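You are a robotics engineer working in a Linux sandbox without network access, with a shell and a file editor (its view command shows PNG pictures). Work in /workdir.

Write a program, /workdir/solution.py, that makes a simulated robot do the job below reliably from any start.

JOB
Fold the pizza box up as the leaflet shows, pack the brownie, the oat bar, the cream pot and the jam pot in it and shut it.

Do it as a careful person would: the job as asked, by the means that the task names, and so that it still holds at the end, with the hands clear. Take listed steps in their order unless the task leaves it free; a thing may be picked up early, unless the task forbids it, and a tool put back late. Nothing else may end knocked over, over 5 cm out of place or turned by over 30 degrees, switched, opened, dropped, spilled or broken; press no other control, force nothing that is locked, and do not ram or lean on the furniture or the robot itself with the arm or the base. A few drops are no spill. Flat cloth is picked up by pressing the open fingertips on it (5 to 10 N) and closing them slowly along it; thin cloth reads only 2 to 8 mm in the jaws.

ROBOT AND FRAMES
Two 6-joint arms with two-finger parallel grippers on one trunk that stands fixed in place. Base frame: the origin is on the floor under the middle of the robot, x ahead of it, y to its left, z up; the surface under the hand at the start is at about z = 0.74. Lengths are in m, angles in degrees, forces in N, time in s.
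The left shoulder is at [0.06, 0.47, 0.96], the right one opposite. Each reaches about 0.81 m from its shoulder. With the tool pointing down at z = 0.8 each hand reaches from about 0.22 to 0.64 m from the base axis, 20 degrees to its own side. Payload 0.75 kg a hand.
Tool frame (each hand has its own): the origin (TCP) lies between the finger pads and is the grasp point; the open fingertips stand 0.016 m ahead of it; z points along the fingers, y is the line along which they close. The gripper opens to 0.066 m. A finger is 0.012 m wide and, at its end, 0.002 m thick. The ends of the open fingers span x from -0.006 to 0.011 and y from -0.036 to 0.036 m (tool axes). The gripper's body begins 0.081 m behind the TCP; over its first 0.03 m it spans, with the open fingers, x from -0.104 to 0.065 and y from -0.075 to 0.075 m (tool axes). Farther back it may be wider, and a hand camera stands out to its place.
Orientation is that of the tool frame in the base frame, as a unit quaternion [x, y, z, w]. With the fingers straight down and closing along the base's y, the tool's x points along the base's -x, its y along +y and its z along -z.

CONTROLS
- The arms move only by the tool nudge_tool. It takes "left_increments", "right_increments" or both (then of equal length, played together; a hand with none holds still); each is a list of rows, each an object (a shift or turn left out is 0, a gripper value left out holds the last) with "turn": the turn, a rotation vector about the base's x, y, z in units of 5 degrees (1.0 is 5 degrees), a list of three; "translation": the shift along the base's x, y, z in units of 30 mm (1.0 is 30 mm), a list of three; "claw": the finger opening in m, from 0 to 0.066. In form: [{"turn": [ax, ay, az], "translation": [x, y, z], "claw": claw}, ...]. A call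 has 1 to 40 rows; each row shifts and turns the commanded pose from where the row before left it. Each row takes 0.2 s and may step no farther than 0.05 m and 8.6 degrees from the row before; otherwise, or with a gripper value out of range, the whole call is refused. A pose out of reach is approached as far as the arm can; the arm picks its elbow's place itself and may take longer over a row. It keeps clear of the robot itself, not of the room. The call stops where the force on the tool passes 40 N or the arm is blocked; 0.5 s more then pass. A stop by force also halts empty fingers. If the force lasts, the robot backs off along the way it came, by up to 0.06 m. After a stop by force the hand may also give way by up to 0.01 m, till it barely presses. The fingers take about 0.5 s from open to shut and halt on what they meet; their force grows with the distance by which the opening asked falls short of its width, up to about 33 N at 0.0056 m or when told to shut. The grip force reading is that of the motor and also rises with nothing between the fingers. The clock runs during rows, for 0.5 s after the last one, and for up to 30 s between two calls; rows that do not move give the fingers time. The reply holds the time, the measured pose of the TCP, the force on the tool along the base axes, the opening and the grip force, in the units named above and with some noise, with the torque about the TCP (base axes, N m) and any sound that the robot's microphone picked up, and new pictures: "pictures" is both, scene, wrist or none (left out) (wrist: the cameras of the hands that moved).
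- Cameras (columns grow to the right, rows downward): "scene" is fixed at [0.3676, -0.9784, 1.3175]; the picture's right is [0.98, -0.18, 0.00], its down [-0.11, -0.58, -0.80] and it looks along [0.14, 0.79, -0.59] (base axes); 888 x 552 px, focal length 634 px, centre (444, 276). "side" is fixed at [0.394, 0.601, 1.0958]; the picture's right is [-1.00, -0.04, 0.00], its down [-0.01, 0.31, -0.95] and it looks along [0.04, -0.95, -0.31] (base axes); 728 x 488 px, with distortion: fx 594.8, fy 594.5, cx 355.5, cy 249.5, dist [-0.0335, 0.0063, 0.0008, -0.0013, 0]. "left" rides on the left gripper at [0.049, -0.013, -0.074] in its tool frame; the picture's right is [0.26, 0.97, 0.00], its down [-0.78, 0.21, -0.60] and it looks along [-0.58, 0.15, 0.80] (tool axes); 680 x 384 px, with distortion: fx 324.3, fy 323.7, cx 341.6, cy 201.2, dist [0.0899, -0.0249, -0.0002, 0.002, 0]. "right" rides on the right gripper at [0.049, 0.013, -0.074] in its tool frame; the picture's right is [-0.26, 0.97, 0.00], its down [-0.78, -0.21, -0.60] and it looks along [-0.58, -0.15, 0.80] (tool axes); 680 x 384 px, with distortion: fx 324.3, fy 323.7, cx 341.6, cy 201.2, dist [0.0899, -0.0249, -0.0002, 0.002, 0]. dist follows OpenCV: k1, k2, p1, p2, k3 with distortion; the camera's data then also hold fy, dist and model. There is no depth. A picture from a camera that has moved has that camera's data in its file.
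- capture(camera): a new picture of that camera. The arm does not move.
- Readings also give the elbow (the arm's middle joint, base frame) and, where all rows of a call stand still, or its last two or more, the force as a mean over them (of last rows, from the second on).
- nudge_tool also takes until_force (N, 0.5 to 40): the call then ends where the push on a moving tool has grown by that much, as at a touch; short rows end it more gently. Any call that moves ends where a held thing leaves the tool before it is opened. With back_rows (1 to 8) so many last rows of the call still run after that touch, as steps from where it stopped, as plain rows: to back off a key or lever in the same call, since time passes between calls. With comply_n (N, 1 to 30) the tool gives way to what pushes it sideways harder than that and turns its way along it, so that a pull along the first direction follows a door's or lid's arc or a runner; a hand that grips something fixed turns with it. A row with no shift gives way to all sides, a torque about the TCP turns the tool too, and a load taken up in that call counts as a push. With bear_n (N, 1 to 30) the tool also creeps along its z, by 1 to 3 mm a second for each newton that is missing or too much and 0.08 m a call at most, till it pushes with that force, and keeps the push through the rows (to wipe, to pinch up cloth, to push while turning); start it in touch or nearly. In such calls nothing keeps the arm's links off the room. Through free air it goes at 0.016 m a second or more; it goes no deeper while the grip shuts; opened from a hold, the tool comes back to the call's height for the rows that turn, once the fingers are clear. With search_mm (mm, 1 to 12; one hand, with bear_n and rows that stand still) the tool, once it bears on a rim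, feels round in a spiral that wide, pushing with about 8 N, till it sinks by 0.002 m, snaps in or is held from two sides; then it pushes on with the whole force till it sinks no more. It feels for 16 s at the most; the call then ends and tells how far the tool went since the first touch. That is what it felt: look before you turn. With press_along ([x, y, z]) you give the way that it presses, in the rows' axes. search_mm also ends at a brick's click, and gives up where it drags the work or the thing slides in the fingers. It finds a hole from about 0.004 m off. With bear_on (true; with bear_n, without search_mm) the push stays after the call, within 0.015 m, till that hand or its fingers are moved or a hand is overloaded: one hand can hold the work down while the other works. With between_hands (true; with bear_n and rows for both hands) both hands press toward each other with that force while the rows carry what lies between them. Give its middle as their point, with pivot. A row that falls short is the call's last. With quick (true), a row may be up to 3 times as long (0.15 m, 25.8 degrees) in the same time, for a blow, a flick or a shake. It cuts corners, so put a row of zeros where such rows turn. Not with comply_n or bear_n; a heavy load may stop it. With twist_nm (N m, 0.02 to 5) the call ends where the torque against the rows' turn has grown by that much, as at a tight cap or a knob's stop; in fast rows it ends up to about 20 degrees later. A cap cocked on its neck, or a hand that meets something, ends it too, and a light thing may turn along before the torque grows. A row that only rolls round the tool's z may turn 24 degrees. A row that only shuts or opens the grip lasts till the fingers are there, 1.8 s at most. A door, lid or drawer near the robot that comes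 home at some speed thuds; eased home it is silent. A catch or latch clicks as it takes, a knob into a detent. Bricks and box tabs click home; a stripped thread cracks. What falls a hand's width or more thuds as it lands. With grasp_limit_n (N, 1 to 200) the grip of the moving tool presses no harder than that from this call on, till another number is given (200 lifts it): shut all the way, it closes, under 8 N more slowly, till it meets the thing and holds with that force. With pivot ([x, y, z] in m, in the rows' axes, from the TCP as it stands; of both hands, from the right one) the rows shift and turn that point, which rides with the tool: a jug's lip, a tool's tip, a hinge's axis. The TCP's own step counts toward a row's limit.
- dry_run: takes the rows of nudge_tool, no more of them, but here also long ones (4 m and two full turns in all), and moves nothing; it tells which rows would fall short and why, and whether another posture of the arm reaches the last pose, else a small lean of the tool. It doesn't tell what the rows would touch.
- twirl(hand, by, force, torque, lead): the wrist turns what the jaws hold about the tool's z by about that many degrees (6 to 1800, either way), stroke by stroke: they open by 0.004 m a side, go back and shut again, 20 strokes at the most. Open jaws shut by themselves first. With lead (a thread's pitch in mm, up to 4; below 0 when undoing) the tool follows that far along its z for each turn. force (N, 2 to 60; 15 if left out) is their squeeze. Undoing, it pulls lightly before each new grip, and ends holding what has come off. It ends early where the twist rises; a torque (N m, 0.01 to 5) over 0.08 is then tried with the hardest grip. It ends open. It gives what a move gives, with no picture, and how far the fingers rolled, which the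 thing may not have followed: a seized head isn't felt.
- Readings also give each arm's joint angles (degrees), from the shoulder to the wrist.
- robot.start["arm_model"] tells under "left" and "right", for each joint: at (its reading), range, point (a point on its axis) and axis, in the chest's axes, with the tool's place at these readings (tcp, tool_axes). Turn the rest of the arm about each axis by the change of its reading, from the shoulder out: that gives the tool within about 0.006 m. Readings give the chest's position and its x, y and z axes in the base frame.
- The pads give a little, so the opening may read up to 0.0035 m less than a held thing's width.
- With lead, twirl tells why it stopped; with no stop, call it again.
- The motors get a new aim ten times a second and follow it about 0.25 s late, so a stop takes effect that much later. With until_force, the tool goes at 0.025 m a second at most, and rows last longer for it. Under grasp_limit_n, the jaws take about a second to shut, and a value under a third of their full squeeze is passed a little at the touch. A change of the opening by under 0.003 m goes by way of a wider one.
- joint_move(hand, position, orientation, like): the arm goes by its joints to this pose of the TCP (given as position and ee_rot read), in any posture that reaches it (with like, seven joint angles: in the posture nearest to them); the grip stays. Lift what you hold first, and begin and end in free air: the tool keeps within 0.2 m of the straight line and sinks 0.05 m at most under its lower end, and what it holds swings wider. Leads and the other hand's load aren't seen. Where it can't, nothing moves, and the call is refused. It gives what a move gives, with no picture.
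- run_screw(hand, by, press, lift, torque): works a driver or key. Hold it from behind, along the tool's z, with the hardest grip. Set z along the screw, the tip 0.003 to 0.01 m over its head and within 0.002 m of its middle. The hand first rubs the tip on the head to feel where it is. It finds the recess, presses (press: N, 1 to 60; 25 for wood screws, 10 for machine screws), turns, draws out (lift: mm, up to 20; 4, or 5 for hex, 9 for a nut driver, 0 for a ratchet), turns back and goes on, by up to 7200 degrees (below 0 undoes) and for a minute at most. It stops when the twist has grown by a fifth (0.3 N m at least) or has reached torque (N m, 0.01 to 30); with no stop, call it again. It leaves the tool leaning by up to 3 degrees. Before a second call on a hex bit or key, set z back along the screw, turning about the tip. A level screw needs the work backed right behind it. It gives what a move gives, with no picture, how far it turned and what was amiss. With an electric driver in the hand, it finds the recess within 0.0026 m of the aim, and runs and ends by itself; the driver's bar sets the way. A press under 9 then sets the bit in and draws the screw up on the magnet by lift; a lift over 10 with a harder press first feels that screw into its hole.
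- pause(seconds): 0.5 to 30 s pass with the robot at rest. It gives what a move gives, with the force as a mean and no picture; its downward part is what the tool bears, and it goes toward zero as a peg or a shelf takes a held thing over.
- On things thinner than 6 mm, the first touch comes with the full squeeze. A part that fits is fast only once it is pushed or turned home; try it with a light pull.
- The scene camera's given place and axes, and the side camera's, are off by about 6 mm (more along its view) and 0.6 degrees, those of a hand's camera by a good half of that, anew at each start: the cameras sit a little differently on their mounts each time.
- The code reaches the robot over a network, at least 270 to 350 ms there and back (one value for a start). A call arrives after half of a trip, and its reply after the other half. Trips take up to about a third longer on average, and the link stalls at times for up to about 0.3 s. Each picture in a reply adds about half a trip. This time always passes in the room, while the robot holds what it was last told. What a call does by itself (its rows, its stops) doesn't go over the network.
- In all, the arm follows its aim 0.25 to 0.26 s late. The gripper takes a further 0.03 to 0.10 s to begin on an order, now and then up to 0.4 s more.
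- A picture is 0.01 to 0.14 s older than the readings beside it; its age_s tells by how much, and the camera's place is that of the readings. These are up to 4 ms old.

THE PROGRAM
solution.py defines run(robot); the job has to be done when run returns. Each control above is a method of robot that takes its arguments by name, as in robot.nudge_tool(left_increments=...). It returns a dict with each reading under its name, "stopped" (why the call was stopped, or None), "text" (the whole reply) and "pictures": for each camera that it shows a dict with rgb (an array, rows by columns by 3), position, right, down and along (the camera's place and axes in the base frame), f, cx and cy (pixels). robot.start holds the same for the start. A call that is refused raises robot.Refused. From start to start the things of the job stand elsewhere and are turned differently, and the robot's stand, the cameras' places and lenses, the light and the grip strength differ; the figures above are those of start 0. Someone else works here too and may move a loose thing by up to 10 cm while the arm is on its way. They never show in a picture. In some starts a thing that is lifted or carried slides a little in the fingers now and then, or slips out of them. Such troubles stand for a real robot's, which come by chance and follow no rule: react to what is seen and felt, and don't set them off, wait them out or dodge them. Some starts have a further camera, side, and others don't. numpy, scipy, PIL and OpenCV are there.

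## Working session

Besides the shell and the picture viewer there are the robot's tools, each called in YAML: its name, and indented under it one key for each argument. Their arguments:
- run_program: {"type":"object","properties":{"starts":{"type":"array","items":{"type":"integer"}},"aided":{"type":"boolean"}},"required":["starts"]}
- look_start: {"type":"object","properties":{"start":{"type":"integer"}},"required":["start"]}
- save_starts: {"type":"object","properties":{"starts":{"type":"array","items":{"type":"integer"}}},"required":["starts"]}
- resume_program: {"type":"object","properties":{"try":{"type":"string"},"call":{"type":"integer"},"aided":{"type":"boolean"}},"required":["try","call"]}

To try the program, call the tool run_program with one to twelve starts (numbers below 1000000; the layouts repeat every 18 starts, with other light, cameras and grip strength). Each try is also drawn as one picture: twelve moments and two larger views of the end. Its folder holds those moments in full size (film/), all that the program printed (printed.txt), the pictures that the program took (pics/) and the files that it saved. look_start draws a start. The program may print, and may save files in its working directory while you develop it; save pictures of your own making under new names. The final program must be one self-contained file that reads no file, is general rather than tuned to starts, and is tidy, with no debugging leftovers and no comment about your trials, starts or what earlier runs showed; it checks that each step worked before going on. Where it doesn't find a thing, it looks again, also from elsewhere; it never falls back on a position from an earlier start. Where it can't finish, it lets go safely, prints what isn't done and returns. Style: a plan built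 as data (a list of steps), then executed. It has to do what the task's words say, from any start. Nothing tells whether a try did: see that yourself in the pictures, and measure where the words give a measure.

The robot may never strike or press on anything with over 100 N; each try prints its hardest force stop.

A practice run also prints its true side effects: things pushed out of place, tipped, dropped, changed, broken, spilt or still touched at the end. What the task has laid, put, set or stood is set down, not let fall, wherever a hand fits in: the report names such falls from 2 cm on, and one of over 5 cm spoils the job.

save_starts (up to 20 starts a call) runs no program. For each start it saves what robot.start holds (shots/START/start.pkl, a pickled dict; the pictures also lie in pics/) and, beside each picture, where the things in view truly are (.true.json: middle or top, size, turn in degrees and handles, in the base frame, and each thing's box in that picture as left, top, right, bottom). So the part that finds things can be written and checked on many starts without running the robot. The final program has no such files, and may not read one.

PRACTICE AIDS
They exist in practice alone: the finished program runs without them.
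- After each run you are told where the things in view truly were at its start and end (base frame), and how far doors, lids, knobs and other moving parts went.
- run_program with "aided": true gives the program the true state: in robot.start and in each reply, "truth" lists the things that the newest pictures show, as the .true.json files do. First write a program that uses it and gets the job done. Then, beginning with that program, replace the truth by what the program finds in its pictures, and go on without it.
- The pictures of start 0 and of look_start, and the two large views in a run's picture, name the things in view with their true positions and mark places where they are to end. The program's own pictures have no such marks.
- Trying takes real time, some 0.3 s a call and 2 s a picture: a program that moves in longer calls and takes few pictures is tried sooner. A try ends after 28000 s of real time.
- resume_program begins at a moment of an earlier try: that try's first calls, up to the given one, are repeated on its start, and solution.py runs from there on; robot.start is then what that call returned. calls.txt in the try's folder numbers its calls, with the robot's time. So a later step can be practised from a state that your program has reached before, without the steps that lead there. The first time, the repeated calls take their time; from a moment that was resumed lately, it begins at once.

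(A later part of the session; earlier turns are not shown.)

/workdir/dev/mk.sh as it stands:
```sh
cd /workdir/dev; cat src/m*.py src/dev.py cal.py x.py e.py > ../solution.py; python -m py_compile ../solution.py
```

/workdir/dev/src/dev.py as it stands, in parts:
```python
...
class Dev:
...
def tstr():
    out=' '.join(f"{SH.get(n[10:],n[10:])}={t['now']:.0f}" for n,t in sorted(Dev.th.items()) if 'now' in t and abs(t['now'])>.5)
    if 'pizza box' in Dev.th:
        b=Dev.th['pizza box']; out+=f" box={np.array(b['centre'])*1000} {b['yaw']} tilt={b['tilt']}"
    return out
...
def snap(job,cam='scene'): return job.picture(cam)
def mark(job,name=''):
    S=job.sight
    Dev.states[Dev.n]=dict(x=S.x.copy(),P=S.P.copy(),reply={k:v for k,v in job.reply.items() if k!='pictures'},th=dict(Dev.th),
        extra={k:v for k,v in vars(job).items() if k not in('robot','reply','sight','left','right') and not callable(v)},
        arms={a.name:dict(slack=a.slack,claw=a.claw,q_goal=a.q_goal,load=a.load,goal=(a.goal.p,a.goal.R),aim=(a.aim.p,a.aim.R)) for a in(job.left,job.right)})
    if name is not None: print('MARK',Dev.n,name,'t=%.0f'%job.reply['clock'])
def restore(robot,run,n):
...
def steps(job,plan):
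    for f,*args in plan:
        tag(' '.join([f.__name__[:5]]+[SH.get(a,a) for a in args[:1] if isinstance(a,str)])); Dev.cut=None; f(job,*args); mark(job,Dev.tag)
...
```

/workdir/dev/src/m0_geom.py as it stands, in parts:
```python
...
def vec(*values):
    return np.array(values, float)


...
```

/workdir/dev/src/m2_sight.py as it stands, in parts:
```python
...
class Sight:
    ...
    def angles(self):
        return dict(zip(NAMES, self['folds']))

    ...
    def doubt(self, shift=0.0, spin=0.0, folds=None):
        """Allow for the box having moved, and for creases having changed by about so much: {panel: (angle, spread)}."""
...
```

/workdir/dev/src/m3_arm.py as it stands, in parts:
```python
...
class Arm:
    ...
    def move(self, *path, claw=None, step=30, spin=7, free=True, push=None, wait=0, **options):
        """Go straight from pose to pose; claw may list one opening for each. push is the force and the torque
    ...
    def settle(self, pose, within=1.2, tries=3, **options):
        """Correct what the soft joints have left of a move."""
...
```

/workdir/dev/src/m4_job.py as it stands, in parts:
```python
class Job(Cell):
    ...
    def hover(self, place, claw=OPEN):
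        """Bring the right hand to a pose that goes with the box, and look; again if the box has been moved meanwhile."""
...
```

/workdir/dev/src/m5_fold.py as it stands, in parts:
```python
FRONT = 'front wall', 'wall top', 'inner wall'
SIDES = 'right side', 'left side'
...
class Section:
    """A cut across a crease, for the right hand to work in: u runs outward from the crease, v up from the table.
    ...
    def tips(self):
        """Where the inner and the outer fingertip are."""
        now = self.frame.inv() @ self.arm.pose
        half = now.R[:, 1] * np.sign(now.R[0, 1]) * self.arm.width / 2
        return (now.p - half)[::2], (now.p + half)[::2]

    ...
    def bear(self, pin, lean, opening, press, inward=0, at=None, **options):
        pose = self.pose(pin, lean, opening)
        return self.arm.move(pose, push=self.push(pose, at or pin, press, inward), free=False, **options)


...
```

```bash
cd /workdir/dev; cat ../runs/064*/printed.txt | cut -c1-200
```

```text
  see 298 fold WT  WT=21/18 box=[ 414. -269.  172.] e=[-0.2  0.1] t=579
307 fold WT r in[-20.    4.8] out[-3.5 19.7] F=[-1.  1.  6.] slid=-0 q4=80,35 w=22.2 g=0 stopped in row 9 (right hand): the held thing left the tool; the commanded pose   
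308 fold WT r in[-19.2   5.3] out[-2.6 20.6] F=[ 1. -1.  2.] slid=-0 q4=80,35 w=22.6 g=0 stopped in row 1 (right hand): the held thing left the tool; the commanded pose   
  see 311 fold WT  WT=61/54 IW=0/7 box=[ 410. -287.  173.] e=[0.1 0.4] t=604
MARK 311 fold WT t=604
  see 314 fold FW  WT=61/54 IW=0/7 box=[ 410. -287.  173.] e=[-0.2  0.2] t=610
  see 324 fold FW  WT=61/54 IW=0/7 RS=86/87 box=[ 440. -274.  170.] e=[-0.2  0.3] t=626
  see 327 fold FW  WT=61/54 IW=0/7 box=[ 439. -273.  170.] e=[-0.6  0.6] t=632
  see 340 fold FW  FW=24/24 WT=61/55 IW=0/8 RS=84/84 LS=76/77 box=[ 436. -289.  169.] e=[-0.4  0.1] t=655
  see 355 fold FW  FW=50/51 WT=61/52 IW=0/7 RS=82/82 LS=79/79 LFE=73/78 box=[ 434. -292.  169.] e=[-0.3 -0.1] t=684
  see 368 fold FW  FW=52/55 WT=61/49 IW=0/7 RS=78/78 RFE=79/83 LS=74/74 box=[ 432. -296.  169.] e=[-1.3 -0.8] t=706
MARK 368 fold FW t=706
  see 371 strai RS  WT=61/49 IW=0/7 RFE=79/83 box=[ 432. -295.  169.] e=[-1.  -0.4] t=712
  see 378 strai RS  WT=61/49 IW=0/7 RS=90/90 RFE=79/88 box=[ 435. -295.  168.] e=[-0.2 -0.2] t=725
MARK 378 strai RS t=725
  see 381 strai LS  WT=61/49 IW=0/7 RFE=79/88 box=[ 435. -295.  168.] e=[-0.1 -0.2] t=730
  see 388 strai LS  WT=61/49 IW=0/7 RFE=79/87 LS=87/88 LFE=73/85 box=[ 436. -295.  169.] e=[-0.3  0.3] t=744
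MARK 388 strai LS t=744
  see 391 roll_  WT=61/49 IW=0/7 RFE=79/87 LFE=73/85 box=[ 436. -294.  169.] e=[-0.1  1.2] t=750
want [ 4.2 68.7]
394 roll_ r in[ 5.3 64.6] out[58.9 64.3] F=[ 9. -7. -2.] slid=-3 q4=-2,64 w=53.6 g=0   FW=59.2 WT=60.5 IW=8.0 RFE=87.6 LFE=86.0 RS=89.9 LS=87.1
want [-7.2 66.3]
395 roll_ r in[-7.3 66. ] out[46.3 65.7] F=[ 8. -7. -2.] slid=-15 q4=-2,63 w=53.6 g=0   FW=59.6 WT=59.0 IW=7.8 RFE=87.6 LFE=86.0 RS=89.9 LS=87.1
want [-19.8  61.7]
396 roll_ r in[-19.7  61.2] out[34.3 61.7] F=[ 7. -7. -2.] slid=-29 q4=-1,60 w=54.0 g=0   FW=60.9 WT=59.9 IW=7.9 RFE=87.7 LFE=86.1 RS=89.9 LS=87.0
want [-31.7  50.8]
397 roll_ r in[-31.1  52.2] out[22.5 52.4] F=[ 8. -7. -2.] slid=-49 q4=-2,58 w=53.6 g=0   FW=60.5 WT=58.9 IW=7.8 RFE=87.7 LFE=86.0 RS=89.8 LS=86.9
want [-37.5  46.6]
398 roll_ r in[-39.6  46.6] out[14.4 46.3] F=[ 0.  1. -2.] slid=-63 q4=-2,57 w=54.0 g=0   FW=57.6 WT=57.5 IW=7.7 RFE=87.5 LFE=85.6 RS=89.8 LS=86.8
want [-42.8  45.1]
399 roll_ r in[-41.3  46.4] out[12.3 46.4] F=[ 8. -6. -2.] slid=-66 q4=-1,57 w=53.6 g=0   FW=56.3 WT=56.1 IW=7.7 RFE=87.3 LFE=85.4 RS=89.8 LS=86.8
MARK 399 swept t=765
want [-39.6  35.1] 49.083194080137574
400 roll_ r in[-38.   41.3] out[10.5 42. ] F=[-0. -1.  6.] slid=-68 q4=-1,54 w=48.5 g=0   FW=49.2 WT=58.0 IW=7.7 RFE=86.7 LFE=84.1 RS=89.8 LS=86.7
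want [-36.1  27.5] 37.573230071774304
401 roll_ r in[-36.6  26.7] out[ 0.8 26.6] F=[ 1. -0.  4.] slid=-74 q4=-2,53 w=37.4 g=0   FW=45.5 WT=61.2 IW=7.7 RFE=86.2 LFE=83.0 RS=89.5 LS=86.2
want [-30.7  21.1] 30.218270174647728
402 roll_ r in[-31.1  19.4] out[-0.8 19.4] F=[-6.  5.  3.] slid=-74 q4=-2,53 w=30.3 g=0   FW=47.4 WT=54.8 IW=7.7 RFE=86.3 LFE=83.2 RS=89.4 LS=86.0
want [-23.9  16.2] 23.383246056257345
403 roll_ r in[-23.5  17. ] out[-0.2 17. ] F=[-4.  5.  3.] slid=-74 q4=-1,53 w=23.3 g=0   FW=47.4 WT=54.8 IW=7.7 RFE=86.3 LFE=83.2 RS=89.4 LS=86.0
want [-16.   13.3] 15.533953314860078
404 roll_ r in[-16.2  13. ] out[-0.7 12.9] F=[-6.  6.  3.] slid=-74 q4=-2,53 w=15.5 g=0   FW=47.4 WT=54.8 IW=7.7 RFE=86.3 LFE=83.2 RS=89.4 LS=86.0
405 roll_ r in[-5.9 11.3] out[-5.9 11.3] F=[-6.  5.  3.] slid=-74 q4=-2,53 w=0.0 g=23   FW=47.4 WT=54.8 IW=7.7 RFE=86.3 LFE=83.2 RS=89.4 LS=86.0
MARK 405 squeezed t=776
406 roll_ r in[-20.6  11.3] out[ 9.4 11.3] F=[ 1. -1.  1.] slid=-74 q4=-2,53 w=30.0 g=0   FW=47.4 WT=54.8 IW=7.7 RFE=86.3 LFE=83.2 RS=89.4 LS=86.0
FW=47 IW=8 LBE=78 LFE=83 LS=86 RBE=75 RFE=86 RS=89 WT=55 box=[ 423. -367.  742.] 168.0 tilt=0
MARK 409 roll_ t=781
END FW=47 IW=8 LBE=78 LFE=83 LS=86 RBE=75 RFE=86 RS=89 WT=55 box=[ 423. -367.  742.] 168.0 tilt=0
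```

```bash
cd /workdir/dev; cat > x.py <<'EOF'
def polar(angle):
    return vec(np.cos(np.radians(angle)), np.sin(np.radians(angle)))
def on_hook(fw,wt,iw,r):
    return vec(0,1.5)+43.1*polar(fw)+7*polar(fw+wt)+r*polar(fw+wt+iw)+1.5*polar(fw+wt+iw-90)
def roll_in(job,s=9,W=54):
    S=job.sight; arm=job.right; cut=Section(job,'front wall'); a,h,i=(S.angles[n] for n in FRONT)
    def pose(fw,wt,iw,off=0):
        way=fw+wt+iw; lean=np.interp(way,[150,190],[30,0])
        return cut.pose(on_hook(fw,wt,iw,40.7)-s*polar(max(way,150))+2*polar(lean)+off*polar(60),lean,W)
    job.hover(lambda: pose(a,h,i,30),claw=W)
    arm.move(pose(a,h,i,30),pose(a,h,i,8),step=12,claw=W); arm.settle(pose(a,h,i,4))
    Dev.loud=3; Dev.show=FRONT+('right front ear','left front ear')+SIDES
    for st in[(a+1,h+12,9),(62,h+16,10),(70,h+21,11),(80,77,13),(88,82,15),(93,80,16)]:
        print('want',on_hook(*st,40.7-s)); arm.move(pose(*st),step=4,wait=1)
    mark(job,'swept')
    for iw,gap in[(28,8),(40,1),(52,0),(66,0),(80,0)]:
        tip=on_hook(90,90,iw,40.7-s)-[2,0]; w=-tip[0]-0.5+gap; print('want',tip,w)
        arm.move(cut.pose(tip,0,w),claw=w,step=3,wait=1); mark(job,None)
    arm.move(cut.pose((-9.5,12),0,10),claw=0,wait=4); mark(job,'squeezed')
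    arm.move(arm.goal,claw=30,wait=3); Dev.loud=0
    arm.move(arm.goal+80*Z,step=12); snap(job); snap(job,'right'); print(tstr())
EOF
cat > e.py <<'EOF'
def main(robot):
    job=restore(robot,'064_start0',388)
    job.sight.doubt(folds={'wall top':(49,1),'inner wall':(7,1),'front wall':(55,1)})
    steps(job,[(roll_in,)])
EOF
sh mk.sh
```

```text
(no output)
```

resume_program:
  try: "064_start0"
  call: 388
  aided: true

```text
start 0: the program ran to its end; ended at 785 s after 22 calls; force stops 0; side effects: none; picture: runs/065_start0/film.png
truly, at the start (base frame, m): pizza box middle [0.462, -0.25, 0.741], turned 169.0 degrees; brownie middle [0.557, 0.09, 0.757], turned -98.0 degrees; pizza box inside top [0.462, -0.252, 0.743], turned 169.0 degrees; oat bar middle [0.535, 0.0, 0.755], turned -15.0 degrees; cream pot middle [0.449, 0.113, 0.755], turned -102.0 degrees; jam pot middle [0.431, 0.025, 0.755], turned -102.0 degrees; pizza box right side middle [0.356, -0.23, 0.741], turned to 0.0 degrees (shut 90.0, open 0.0); pizza box right front ear middle [0.378, -0.116, 0.741], turned to -0.0 degrees (shut 90.0, open 0.0); pizza box front wall middle [0.484, -0.139, 0.741], turned to -0.0 degrees (shut 90.0, open 0.0); pizza box wall top middle [0.488, -0.114, 0.741], turned to 0.0 degrees (shut 90.0, open 0.0); pizza box right back ear middle [0.335, -0.34, 0.741], turned to 0.0 degrees (shut 90.0, open 0.0); pizza box back wall middle [0.441, -0.361, 0.741], turned to -0.0 degrees (shut 90.0, open 0.0); pizza box inner wall middle [0.493, -0.09, 0.741], turned to 0.0 degrees (shut 90.0, open 0.0); snack tray middle [0.494, 0.057, 0.742], turned -102.0 degrees; pizza box left side middle [0.569, -0.27, 0.741], turned to 0.0 degrees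 (shut 90.0, open 0.0); pizza box left front ear middle [0.59, -0.157, 0.741], turned to -0.0 degrees (shut 90.0, open 0.0)
truly, at the end (base frame, m): pizza box middle [0.433, -0.292, 0.741], turned 169.0 degrees; brownie middle [0.557, 0.09, 0.757], turned -98.0 degrees; pizza box inside top [0.433, -0.294, 0.743], turned 169.0 degrees; oat bar middle [0.535, 0.0, 0.755], turned -15.0 degrees; cream pot middle [0.449, 0.113, 0.755], turned -102.0 degrees; jam pot middle [0.431, 0.025, 0.755], turned -102.0 degrees; pizza box inner wall middle [0.451, -0.197, 0.795], turned to 33.8 degrees (shut 90.0, open 0.0); pizza box wall top middle [0.455, -0.179, 0.78], turned to 55.6 degrees (shut 90.0, open 0.0); pizza box front wall middle [0.453, -0.19, 0.759], turned to 55.3 degrees (shut 90.0, open 0.0); pizza box left front ear middle [0.51, -0.215, 0.764], turned to 85.7 degrees (shut 90.0, open 0.0); pizza box right front ear middle [0.392, -0.193, 0.763], turned to 87.3 degrees (shut 90.0, open 0.0); pizza box left side middle [0.519, -0.308, 0.763], turned to 87.6 degrees (shut 90.0, open 0.0); pizza box right side middle [0.348, -0.276, 0.763], turned to 89.9 degrees (shut 90.0, open 0.0); pizza box left back ear middle [0.479, -0.396, 0.764], turned to 78.2 degrees (shut 90.0, open 0.0); pizza box right back ear middle [0.354, -0.374, 0.763], turned to 74.4 degrees (shut 90.0, open 0.0); pizza box back wall middle [0.412, -0.403, 0.742], turned to 0.0 degrees (shut 90.0, open 0.0)
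truly, parts that move: pizza box right side turns from 90 (shut) to 0 (open) degrees: 0 at the start, 0 to 92.1 on the way, 89.9 at the end; pizza box right front ear turns from 90 (shut) to 0 (open) degrees: -0 at the start, -0 to 145 on the way, 87.3 at the end; pizza box front wall turns from 90 (shut) to 0 (open) degrees: -0 at the start, -0.2 to 97.2 on the way, 55.3 at the end; pizza box wall top turns from 90 (shut) to 0 (open) degrees: 0 at the start, 0 to 103.2 on the way, 55.6 at the end; pizza box right back ear turns from 90 (shut) to 0 (open) degrees: 0 at the start, 0 to 75.1 on the way, 74.4 at the end; pizza box back wall turns from 90 (shut) to 0 (open) degrees: -0 at the start, -0.1 to 3.9 on the way, 0 at the end; pizza box inner wall turns from 90 (shut) to 0 (open) degrees: 0 at the start, 0 to 62 on the way, 33.8 at the end; pizza box left side turns from 90 (shut) to 0 (open) degrees: 0 at the start, 0 to 92.2 on the way, 87.6 at the end
.0 RFE=87.1 LFE=84.9 RS=90.0 LS=87.4
want [-6.1 67.9]
396 roll_ r in[-2.7 68. ] out[43.7 94.9] F=[ 6. -8. -2.] slid=-0 q4=39,40 w=53.6 g=0   FW=56.6 WT=72.4 IW=9.2 RFE=87.3 LFE=85.4 RS=89.8 LS=86.8
want [-17.6  63.2]
397 roll_ r in[-15.1  64.6] out[31.5 91. ] F=[ 5. -6. -3.] slid=-0 q4=39,39 w=53.6 g=0   FW=66.6 WT=74.6 IW=9.6 RFE=88.0 LFE=86.6 RS=89.6 LS=86.4
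want [-29.9  53.7]
398 roll_ r in[-27.8  58.9] out[23.9 72.8] F=[-4.  6.  2.] slid=-2 q4=15,46 w=53.6 g=0   FW=75.6 WT=77.3 IW=9.7 RFE=88.6 LFE=87.8 RS=89.6 LS=86.3
want [-37.1  44.5]
399 roll_ r in[-35.7  45.6] out[18.2 49.2] F=[-6.  5.  3.] slid=-2 q4=2,53 w=54.0 g=0   FW=82.5 WT=87.4 IW=12.7 RFE=89.1 LFE=91.2 RS=89.6 LS=88.1
want [-40.7  41.9]
400 roll_ r in[-38.7  42.3] out[15.3 43. ] F=[-6.  5.  3.] slid=-3 q4=-1,55 w=54.0 g=0   FW=85.2 WT=90.2 IW=12.4 RFE=89.3 LFE=89.2 RS=89.6 LS=88.7
MARK 400 swept t=766
want [-37.7  31. ] 45.193646037806815
401 roll_ r in[-37.6  31.4] out[ 7.2 31.4] F=[ 2. -1.  6.] slid=0 q4=-2,54 w=44.8 g=0   FW=89.1 WT=97.3 IW=17.0 RFE=91.0 LFE=92.0 RS=90.1 LS=90.2
want [-34.2  25.4] 34.74779026140141
402 roll_ r in[-32.3  27.3] out[ 2.9 27.4] F=[-3.  6.  8.] slid=1 q4=-1,54 w=35.2 g=2   FW=89.6 WT=98.1 IW=26.1 RFE=90.4 LFE=90.5 RS=90.1 LS=90.2
want [-29.7  20.5] 29.198484898233442
403 roll_ r in[-29.7  22.5] out[ 2.9 22.8] F=[ 3. -5.  1.] slid=1 q4=-2,52 w=32.6 g=1 stopped in row 4 (right hand): the held thing left the tool; the commanded pose   FW=90.0 WT=97.5 IW=36.3 RFE=89.6 LFE=89.6 RS=90.1 LS=90.2
want [-23.3  16.3] 22.763869771966764
404 roll_ r in[-25.2  22.7] out[-1.9 22.8] F=[-1. -0.  2.] slid=-4 q4=-2,53 w=23.3 g=1 stopped in row 2 (right hand): the held thing left the tool; the commanded pose   FW=90.0 WT=97.2 IW=50.4 RFE=89.6 LFE=89.6 RS=90.1 LS=90.2
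want [-16.   13.6] 15.481858861560001
405 roll_ r in[-16.7  23. ] out[ 1.1 23.2] F=[-10.   8.  14.] slid=-2 q4=-2,53 w=17.8 g=16   FW=88.5 WT=96.9 IW=60.9 RFE=89.5 LFE=89.5 RS=90.1 LS=90.1
406 roll_ r in[-12.6  22.7] out[ 4.8 22.9] F=[-14.   9.  25.] slid=2 q4=-2,53 w=17.4 g=33   FW=88.5 WT=96.2 IW=62.0 RFE=89.5 LFE=89.5 RS=90.1 LS=90.1
MARK 406 squeezed t=778
407 roll_ r in[-19.1  22.8] out[11.2 23.1] F=[-1.  0.  0.] slid=8 q4=-2,53 w=30.3 g=2   FW=87.3 WT=89.8 IW=49.8 RFE=89.4 LFE=89.4 RS=90.1 LS=89.9
FW=55 IW=34 LBE=78 LFE=86 LS=88 RBE=74 RFE=87 RS=90 WT=56 box=[ 433. -292.  741.] 169.0 tilt=0
MARK 410 roll_ t=784
END FW=55 IW=34 LBE=78 LFE=86 LS=88 RBE=74 RFE=87 RS=90 WT=56 box=[ 433. -292.  741.] 169.0 tilt=0
```

```bash
cd /workdir/dev; cat >> x.py <<'EOF'
def seat(job,r=34):
    S=job.sight; arm=job.right; cut=Section(job,'front wall')
    Dev.loud=3; Dev.show=FRONT+('right front ear','left front ear')
    for iw,gap in[(22,8),(35,3),(47,1),(59,0.5)]:
        tip=on_hook(90,96,iw,r)-[2,0]; w=-tip[0]-0.5+gap; print('want',tip,w)
        for _ in range(3):
            if not arm.move(cut.pose(tip,0,w),claw=w,step=3,wait=1)['stopped'] and cut.tips()[0][1]<tip[1]+2.5: break
    mark(job,'low')
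    for w in (16,12,8):
        arm.move(cut.pose((1.5-w,12),0,w),claw=w-2,wait=2,free=False)
    arm.move(arm.goal,claw=0,wait=3,free=False); mark(job,'squeezed')
    arm.move(arm.goal,claw=0,wait=4,free=False,grasp_limit_n=4)
    arm.move(arm.goal,claw=20,wait=3,free=False,grasp_limit_n=200); Dev.loud=0
    arm.move(arm.goal+80*Z,step=12); snap(job); snap(job,'right'); print(tstr())
EOF
cat > e.py <<'EOF'
def main(robot):
    job=restore(robot,'065_start0',400)
    steps(job,[(seat,)])
EOF
sh mk.sh
```

```text
(no output)
```

resume_program:
  try: "065_start0"
  call: 400
  aided: true

```text
start 0: the program ran to its end; ended at 797 s after 16 calls; force stops 0; side effects: none; picture: runs/066_start0/film.png
truly, at the start (base frame, m): pizza box middle [0.462, -0.25, 0.741], turned 169.0 degrees; brownie middle [0.557, 0.09, 0.757], turned -98.0 degrees; pizza box inside top [0.462, -0.252, 0.743], turned 169.0 degrees; oat bar middle [0.535, 0.0, 0.755], turned -15.0 degrees; cream pot middle [0.449, 0.113, 0.755], turned -102.0 degrees; jam pot middle [0.431, 0.025, 0.755], turned -102.0 degrees; pizza box right side middle [0.356, -0.23, 0.741], turned to 0.0 degrees (shut 90.0, open 0.0); pizza box right front ear middle [0.378, -0.116, 0.741], turned to -0.0 degrees (shut 90.0, open 0.0); pizza box front wall middle [0.484, -0.139, 0.741], turned to -0.0 degrees (shut 90.0, open 0.0); pizza box wall top middle [0.488, -0.114, 0.741], turned to 0.0 degrees (shut 90.0, open 0.0); pizza box right back ear middle [0.335, -0.34, 0.741], turned to 0.0 degrees (shut 90.0, open 0.0); pizza box back wall middle [0.441, -0.361, 0.741], turned to -0.0 degrees (shut 90.0, open 0.0); pizza box inner wall middle [0.493, -0.09, 0.741], turned to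 0.0 degrees (shut 90.0, open 0.0); snack tray middle [0.494, 0.057, 0.742], turned -102.0 degrees; pizza box left side middle [0.569, -0.27, 0.741], turned to 0.0 degrees (shut 90.0, open 0.0); pizza box left front ear middle [0.59, -0.157, 0.741], turned to -0.0 degrees (shut 90.0, open 0.0)
truly, at the end (base frame, m): pizza box middle [0.432, -0.298, 0.741], turned 168.0 degrees; brownie middle [0.557, 0.09, 0.757], turned -98.0 degrees; pizza box inside top [0.432, -0.299, 0.743], turned 168.0 degrees; oat bar middle [0.535, 0.0, 0.755], turned -15.0 degrees; cream pot middle [0.449, 0.113, 0.755], turned -102.0 degrees; jam pot middle [0.431, 0.025, 0.755], turned -102.0 degrees; pizza box inner wall middle [0.451, -0.207, 0.785], turned to 63.1 degrees (shut 90.0, open 0.0); pizza box wall top middle [0.456, -0.185, 0.78], turned to 55.5 degrees (shut 90.0, open 0.0); pizza box front wall middle [0.454, -0.196, 0.759], turned to 55.3 degrees (shut 90.0, open 0.0); pizza box left front ear middle [0.51, -0.222, 0.764], turned to 85.8 degrees (shut 90.0, open 0.0); pizza box right front ear middle [0.392, -0.198, 0.763], turned to 87.3 degrees (shut 90.0, open 0.0); pizza box left side middle [0.518, -0.316, 0.763], turned to 87.6 degrees (shut 90.0, open 0.0); pizza box right side middle [0.348, -0.28, 0.763], turned to 89.9 degrees (shut 90.0, open 0.0); pizza box left back ear middle [0.476, -0.402, 0.764], turned to 78.1 degrees (shut 90.0, open 0.0); pizza box right back ear middle [0.351, -0.378, 0.763], turned to 74.3 degrees (shut 90.0, open 0.0); pizza box back wall middle [0.409, -0.409, 0.742], turned to 0.1 degrees (shut 90.0, open 0.0)
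truly, parts that move: pizza box right side turns from 90 (shut) to 0 (open) degrees: 0 at the start, 0 to 90.1 on the way, 89.9 at the end; pizza box right front ear turns from 90 (shut) to 0 (open) degrees: -0 at the start, -0 to 91.1 on the way, 87.3 at the end; pizza box front wall turns from 90 (shut) to 0 (open) degrees: -0 at the start, -0 to 89.9 on the way, 55.3 at the end; pizza box wall top turns from 90 (shut) to 0 (open) degrees: 0 at the start, 0 to 98.1 on the way, 55.5 at the end; pizza box right back ear turns from 90 (shut) to 0 (open) degrees: 0 at the start, 0 to 74.7 on the way, 74.3 at the end; pizza box back wall turns from 90 (shut) to 0 (open) degrees: -0 at the start, -0.1 to 0.1 on the way, 0.1 at the end; pizza box inner wall turns from 90 (shut) to 0 (open) degrees: 0 at the start, 0 to 109.2 on the way, 63.1 at the end; pizza box left side turns from 90 (shut) to 0 (open) degrees: 0 at the start, 0 to 90.2 on the way, 87.6 at the end
want [-39.7  29.2] 47.18607876896026
401 seat r in[-39.7  29.8] out[ 7.3 29.9] F=[ 1. -1.  5.] slid=-1 q4=-2,53 w=47.0 g=0   FW=89.1 WT=97.6 IW=18.8 RFE=91.1 LFE=91.6
want [-35.6  22.7] 38.10586753863792
402 seat r in[-34.1  24.3] out[ 4.  24.5] F=[-3.  5.  7.] slid=1 q4=-1,53 w=38.1 g=0   FW=89.6 WT=98.1 IW=27.9 RFE=90.5 LFE=90.1
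want [-30.6  17.6] 31.12131731981849
403 seat r in[-31.8  15.1] out[ 0. 15.] F=[ 2. -4.  2.] slid=-3 q4=-2,53 w=31.8 g=1 stopped in row 4 (right hand): the held thing left the tool; the commanded pose   FW=89.4 WT=97.0 IW=46.0 RFE=89.6 LFE=89.6
404 seat r in[-30.6  15.3] out[-1.  15.2] F=[ 6. -6. -1.] slid=-3 q4=-2,52 w=29.6 g=3   FW=88.2 WT=97.0 IW=49.7 RFE=89.5 LFE=89.5
want [-24.7  13.7] 24.690135847316657
405 seat r in[-25.8  17.8] out[ 2.3 18. ] F=[ 1. -1. -0.] slid=-1 q4=-1,52 w=28.1 g=2 stopped in row 3 (right hand): the held thing left the tool; the commanded pose   FW=88.3 WT=96.7 IW=49.5 RFE=89.5 LFE=89.5
406 seat r in[-23.3  16.4] out[ 0.  16.5] F=[-5.  5.  4.] slid=-3 q4=-2,52 w=23.3 g=4   FW=88.4 WT=97.5 IW=57.1 RFE=89.5 LFE=89.5
407 seat r in[-24.5  13.4] out[ 0.3 13.4] F=[ 1. -1.  5.] slid=-2 q4=-2,52 w=24.8 g=1   FW=88.4 WT=96.6 IW=58.0 RFE=89.5 LFE=89.5
MARK 407 low t=780
408 seat r in[-18.1  13.5] out[ 0.  13.4] F=[-8.  6. 10.] slid=-2 q4=-2,53 w=18.1 g=26   FW=88.4 WT=85.4 IW=78.2 RFE=89.5 LFE=89.5
409 seat r in[-12.1  13.5] out[ 0.8 13.5] F=[1. 0. 1.] slid=-3 q4=-1,53 w=12.9 g=0 stopped in row 3 (right hand): the held thing left the tool; the commanded pose   FW=89.7 WT=70.0 IW=107.7 RFE=89.6 LFE=89.6
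410 seat r in[-7.9 13.3] out[ 0.6 13.3] F=[-6.  4.  3.] slid=-1 q4=-2,53 w=8.5 g=19   FW=89.9 WT=71.0 IW=109.2 RFE=89.6 LFE=89.6
411 seat r in[-7.4 13.4] out[ 1.1 13.4] F=[-5.  4.  2.] slid=-1 q4=-2,53 w=8.5 g=18   FW=89.9 WT=71.1 IW=109.1 RFE=89.6 LFE=89.6
MARK 411 squeezed t=788
412 seat r in[-6.9 13.4] out[ 1.6 13.4] F=[-5.  4.  3.] slid=-1 q4=-2,53 w=8.5 g=18   FW=89.9 WT=71.2 IW=109.0 RFE=89.6 LFE=89.6
413 seat r in[-14.3  13.4] out[ 9.  13.4] F=[ 1. -1.  0.] slid=6 q4=-2,53 w=23.3 g=0   FW=87.7 WT=73.1 IW=85.7 RFE=89.4 LFE=89.4
FW=55 IW=63 LBE=78 LFE=86 LS=88 RBE=74 RFE=87 RS=90 WT=56 box=[ 432. -298.  741.] 168.0 tilt=0
MARK 416 seat t=796
END FW=55 IW=63 LBE=78 LFE=86 LS=88 RBE=74 RFE=87 RS=90 WT=56 box=[ 432. -298.  741.] 168.0 tilt=0
```

```bash
cd /workdir/dev; cat > e.py <<'EOF'
def main(robot):
    job=restore(robot,'066_start0',411); arm=job.right; cut=Section(job,'front wall')
    Dev.loud=3; Dev.show=FRONT+('right front ear',)
    cut.bear((-7.4,12),0,8.5,14,wait=2)
    cut.bear((-7.4,10),0,8.5,24,wait=3)
    cut.bear((-7.4,8),0,8.5,29,wait=3)
    cut.bear((-7.4,8),8,8.5,20,wait=3)
    cut.bear((-7.4,10),0,8.5,0,wait=3)
    arm.move(arm.goal,claw=20,wait=3,free=False,grasp_limit_n=200); Dev.loud=0
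    arm.move(arm.goal+80*Z,step=12); snap(job); snap(job,'right'); print(tstr())
EOF
sh mk.sh
```

```text
(no output)
```

resume_program:
  try: "066_start0"
  call: 411
  aided: true

```text
start 0: the program ran to its end; ended at 803 s after 9 calls; force stops 0; side effects: none; picture: runs/067_start0/film.png
truly, at the start (base frame, m): pizza box middle [0.462, -0.25, 0.741], turned 169.0 degrees; brownie middle [0.557, 0.09, 0.757], turned -98.0 degrees; pizza box inside top [0.462, -0.252, 0.743], turned 169.0 degrees; oat bar middle [0.535, 0.0, 0.755], turned -15.0 degrees; cream pot middle [0.449, 0.113, 0.755], turned -102.0 degrees; jam pot middle [0.431, 0.025, 0.755], turned -102.0 degrees; pizza box right side middle [0.356, -0.23, 0.741], turned to 0.0 degrees (shut 90.0, open 0.0); pizza box right front ear middle [0.378, -0.116, 0.741], turned to -0.0 degrees (shut 90.0, open 0.0); pizza box front wall middle [0.484, -0.139, 0.741], turned to -0.0 degrees (shut 90.0, open 0.0); pizza box wall top middle [0.488, -0.114, 0.741], turned to 0.0 degrees (shut 90.0, open 0.0); pizza box right back ear middle [0.335, -0.34, 0.741], turned to 0.0 degrees (shut 90.0, open 0.0); pizza box back wall middle [0.441, -0.361, 0.741], turned to -0.0 degrees (shut 90.0, open 0.0); pizza box inner wall middle [0.493, -0.09, 0.741], turned to 0.0 degrees (shut 90.0, open 0.0); snack tray middle [0.494, 0.057, 0.742], turned -102.0 degrees; pizza box left side middle [0.569, -0.27, 0.741], turned to 0.0 degrees (shut 90.0, open 0.0); pizza box left front ear middle [0.59, -0.157, 0.741], turned to -0.0 degrees (shut 90.0, open 0.0)
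truly, at the end (base frame, m): pizza box middle [0.434, -0.296, 0.742], turned 168.0 degrees; brownie middle [0.557, 0.09, 0.757], turned -98.0 degrees; pizza box inside top [0.434, -0.298, 0.743], turned 168.0 degrees; oat bar middle [0.535, 0.0, 0.755], turned -15.0 degrees; cream pot middle [0.449, 0.113, 0.755], turned -102.0 degrees; jam pot middle [0.431, 0.025, 0.755], turned -102.0 degrees; pizza box wall top middle [0.452, -0.209, 0.785], turned to 80.3 degrees (shut 90.0, open 0.0); pizza box inner wall middle [0.451, -0.213, 0.764], turned to 98.6 degrees (shut 90.0, open 0.0); pizza box front wall middle [0.452, -0.206, 0.763], turned to 89.4 degrees (shut 90.0, open 0.0); pizza box left front ear middle [0.51, -0.221, 0.763], turned to 89.5 degrees (shut 90.0, open 0.0); pizza box right front ear middle [0.394, -0.198, 0.763], turned to 89.6 degrees (shut 90.0, open 0.0); pizza box left side middle [0.519, -0.313, 0.763], turned to 89.9 degrees (shut 90.0, open 0.0); pizza box right side middle [0.349, -0.279, 0.763], turned to 90.0 degrees (shut 90.0, open 0.0); pizza box left back ear middle [0.477, -0.4, 0.763], turned to 78.1 degrees (shut 90.0, open 0.0); pizza box right back ear middle [0.353, -0.376, 0.763], turned to 74.3 degrees (shut 90.0, open 0.0); pizza box back wall middle [0.411, -0.407, 0.742], turned to -0.0 degrees (shut 90.0, open 0.0)
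truly, parts that move: pizza box right side turns from 90 (shut) to 0 (open) degrees: 0 at the start, 0 to 90.1 on the way, 90 at the end; pizza box right front ear turns from 90 (shut) to 0 (open) degrees: -0 at the start, -0 to 91.1 on the way, 89.6 at the end; pizza box front wall turns from 90 (shut) to 0 (open) degrees: -0 at the start, -0 to 90.6 on the way, 89.4 at the end; pizza box wall top turns from 90 (shut) to 0 (open) degrees: 0 at the start, 0 to 98.1 on the way, 80.3 at the end; pizza box right back ear turns from 90 (shut) to 0 (open) degrees: 0 at the start, 0 to 74.7 on the way, 74.3 at the end; pizza box back wall turns from 90 (shut) to 0 (open) degrees: -0 at the start, -1.2 to 0.1 on the way, -0 at the end; pizza box inner wall turns from 90 (shut) to 0 (open) degrees: 0 at the start, 0 to 109.2 on the way, 98.6 at the end; pizza box left side turns from 90 (shut) to 0 (open) degrees: 0 at the start, 0 to 90.2 on the way, 89.9 at the end
412  r in[-6.7 13.1] out[ 1.8 13.1] F=[ 4. -5. 15.] slid=0 q4=-2,53 w=8.5 g=18   FW=89.9 WT=72.1 IW=108.1 RFE=89.6
413  r in[-7.  10.7] out[ 1.5 10.8] F=[ 7. -8. 23.] slid=0 q4=-2,52 w=8.5 g=18  heard: click, click FW=90.4 WT=80.3 IW=100.3 RFE=89.8
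414  r in[-7.2  8.6] out[1.3 8.7] F=[ 6. -4. 24.] slid=-1 q4=-2,51 w=8.5 g=19   FW=90.4 WT=80.3 IW=100.2 RFE=89.9
415  r in[-9.8  3.7] out[-0.9  4.9] F=[11. -9. 15.] slid=-3 q4=7,44 w=8.9 g=33   FW=90.6 WT=80.7 IW=99.9 RFE=89.9
416  r in[-8.4  7.4] out[-0.3  7.4] F=[-5.  5.  1.] slid=-2 q4=-1,53 w=8.1 g=32   FW=89.6 WT=80.6 IW=100.0 RFE=89.6
417  r in[-14.6   7.5] out[5.8 7.5] F=[ 1. -1.  0.] slid=-2 q4=-1,53 w=20.4 g=0   FW=89.4 WT=80.3 IW=98.6 RFE=89.6
FW=89 IW=99 LBE=78 LFE=90 LS=90 RBE=74 RFE=90 RS=90 WT=80 box=[ 434. -296.  742.] 168.0 tilt=0
END FW=89 IW=99 LBE=78 LFE=90 LS=90 RBE=74 RFE=90 RS=90 WT=80 box=[ 434. -296.  742.] 168.0 tilt=0
```

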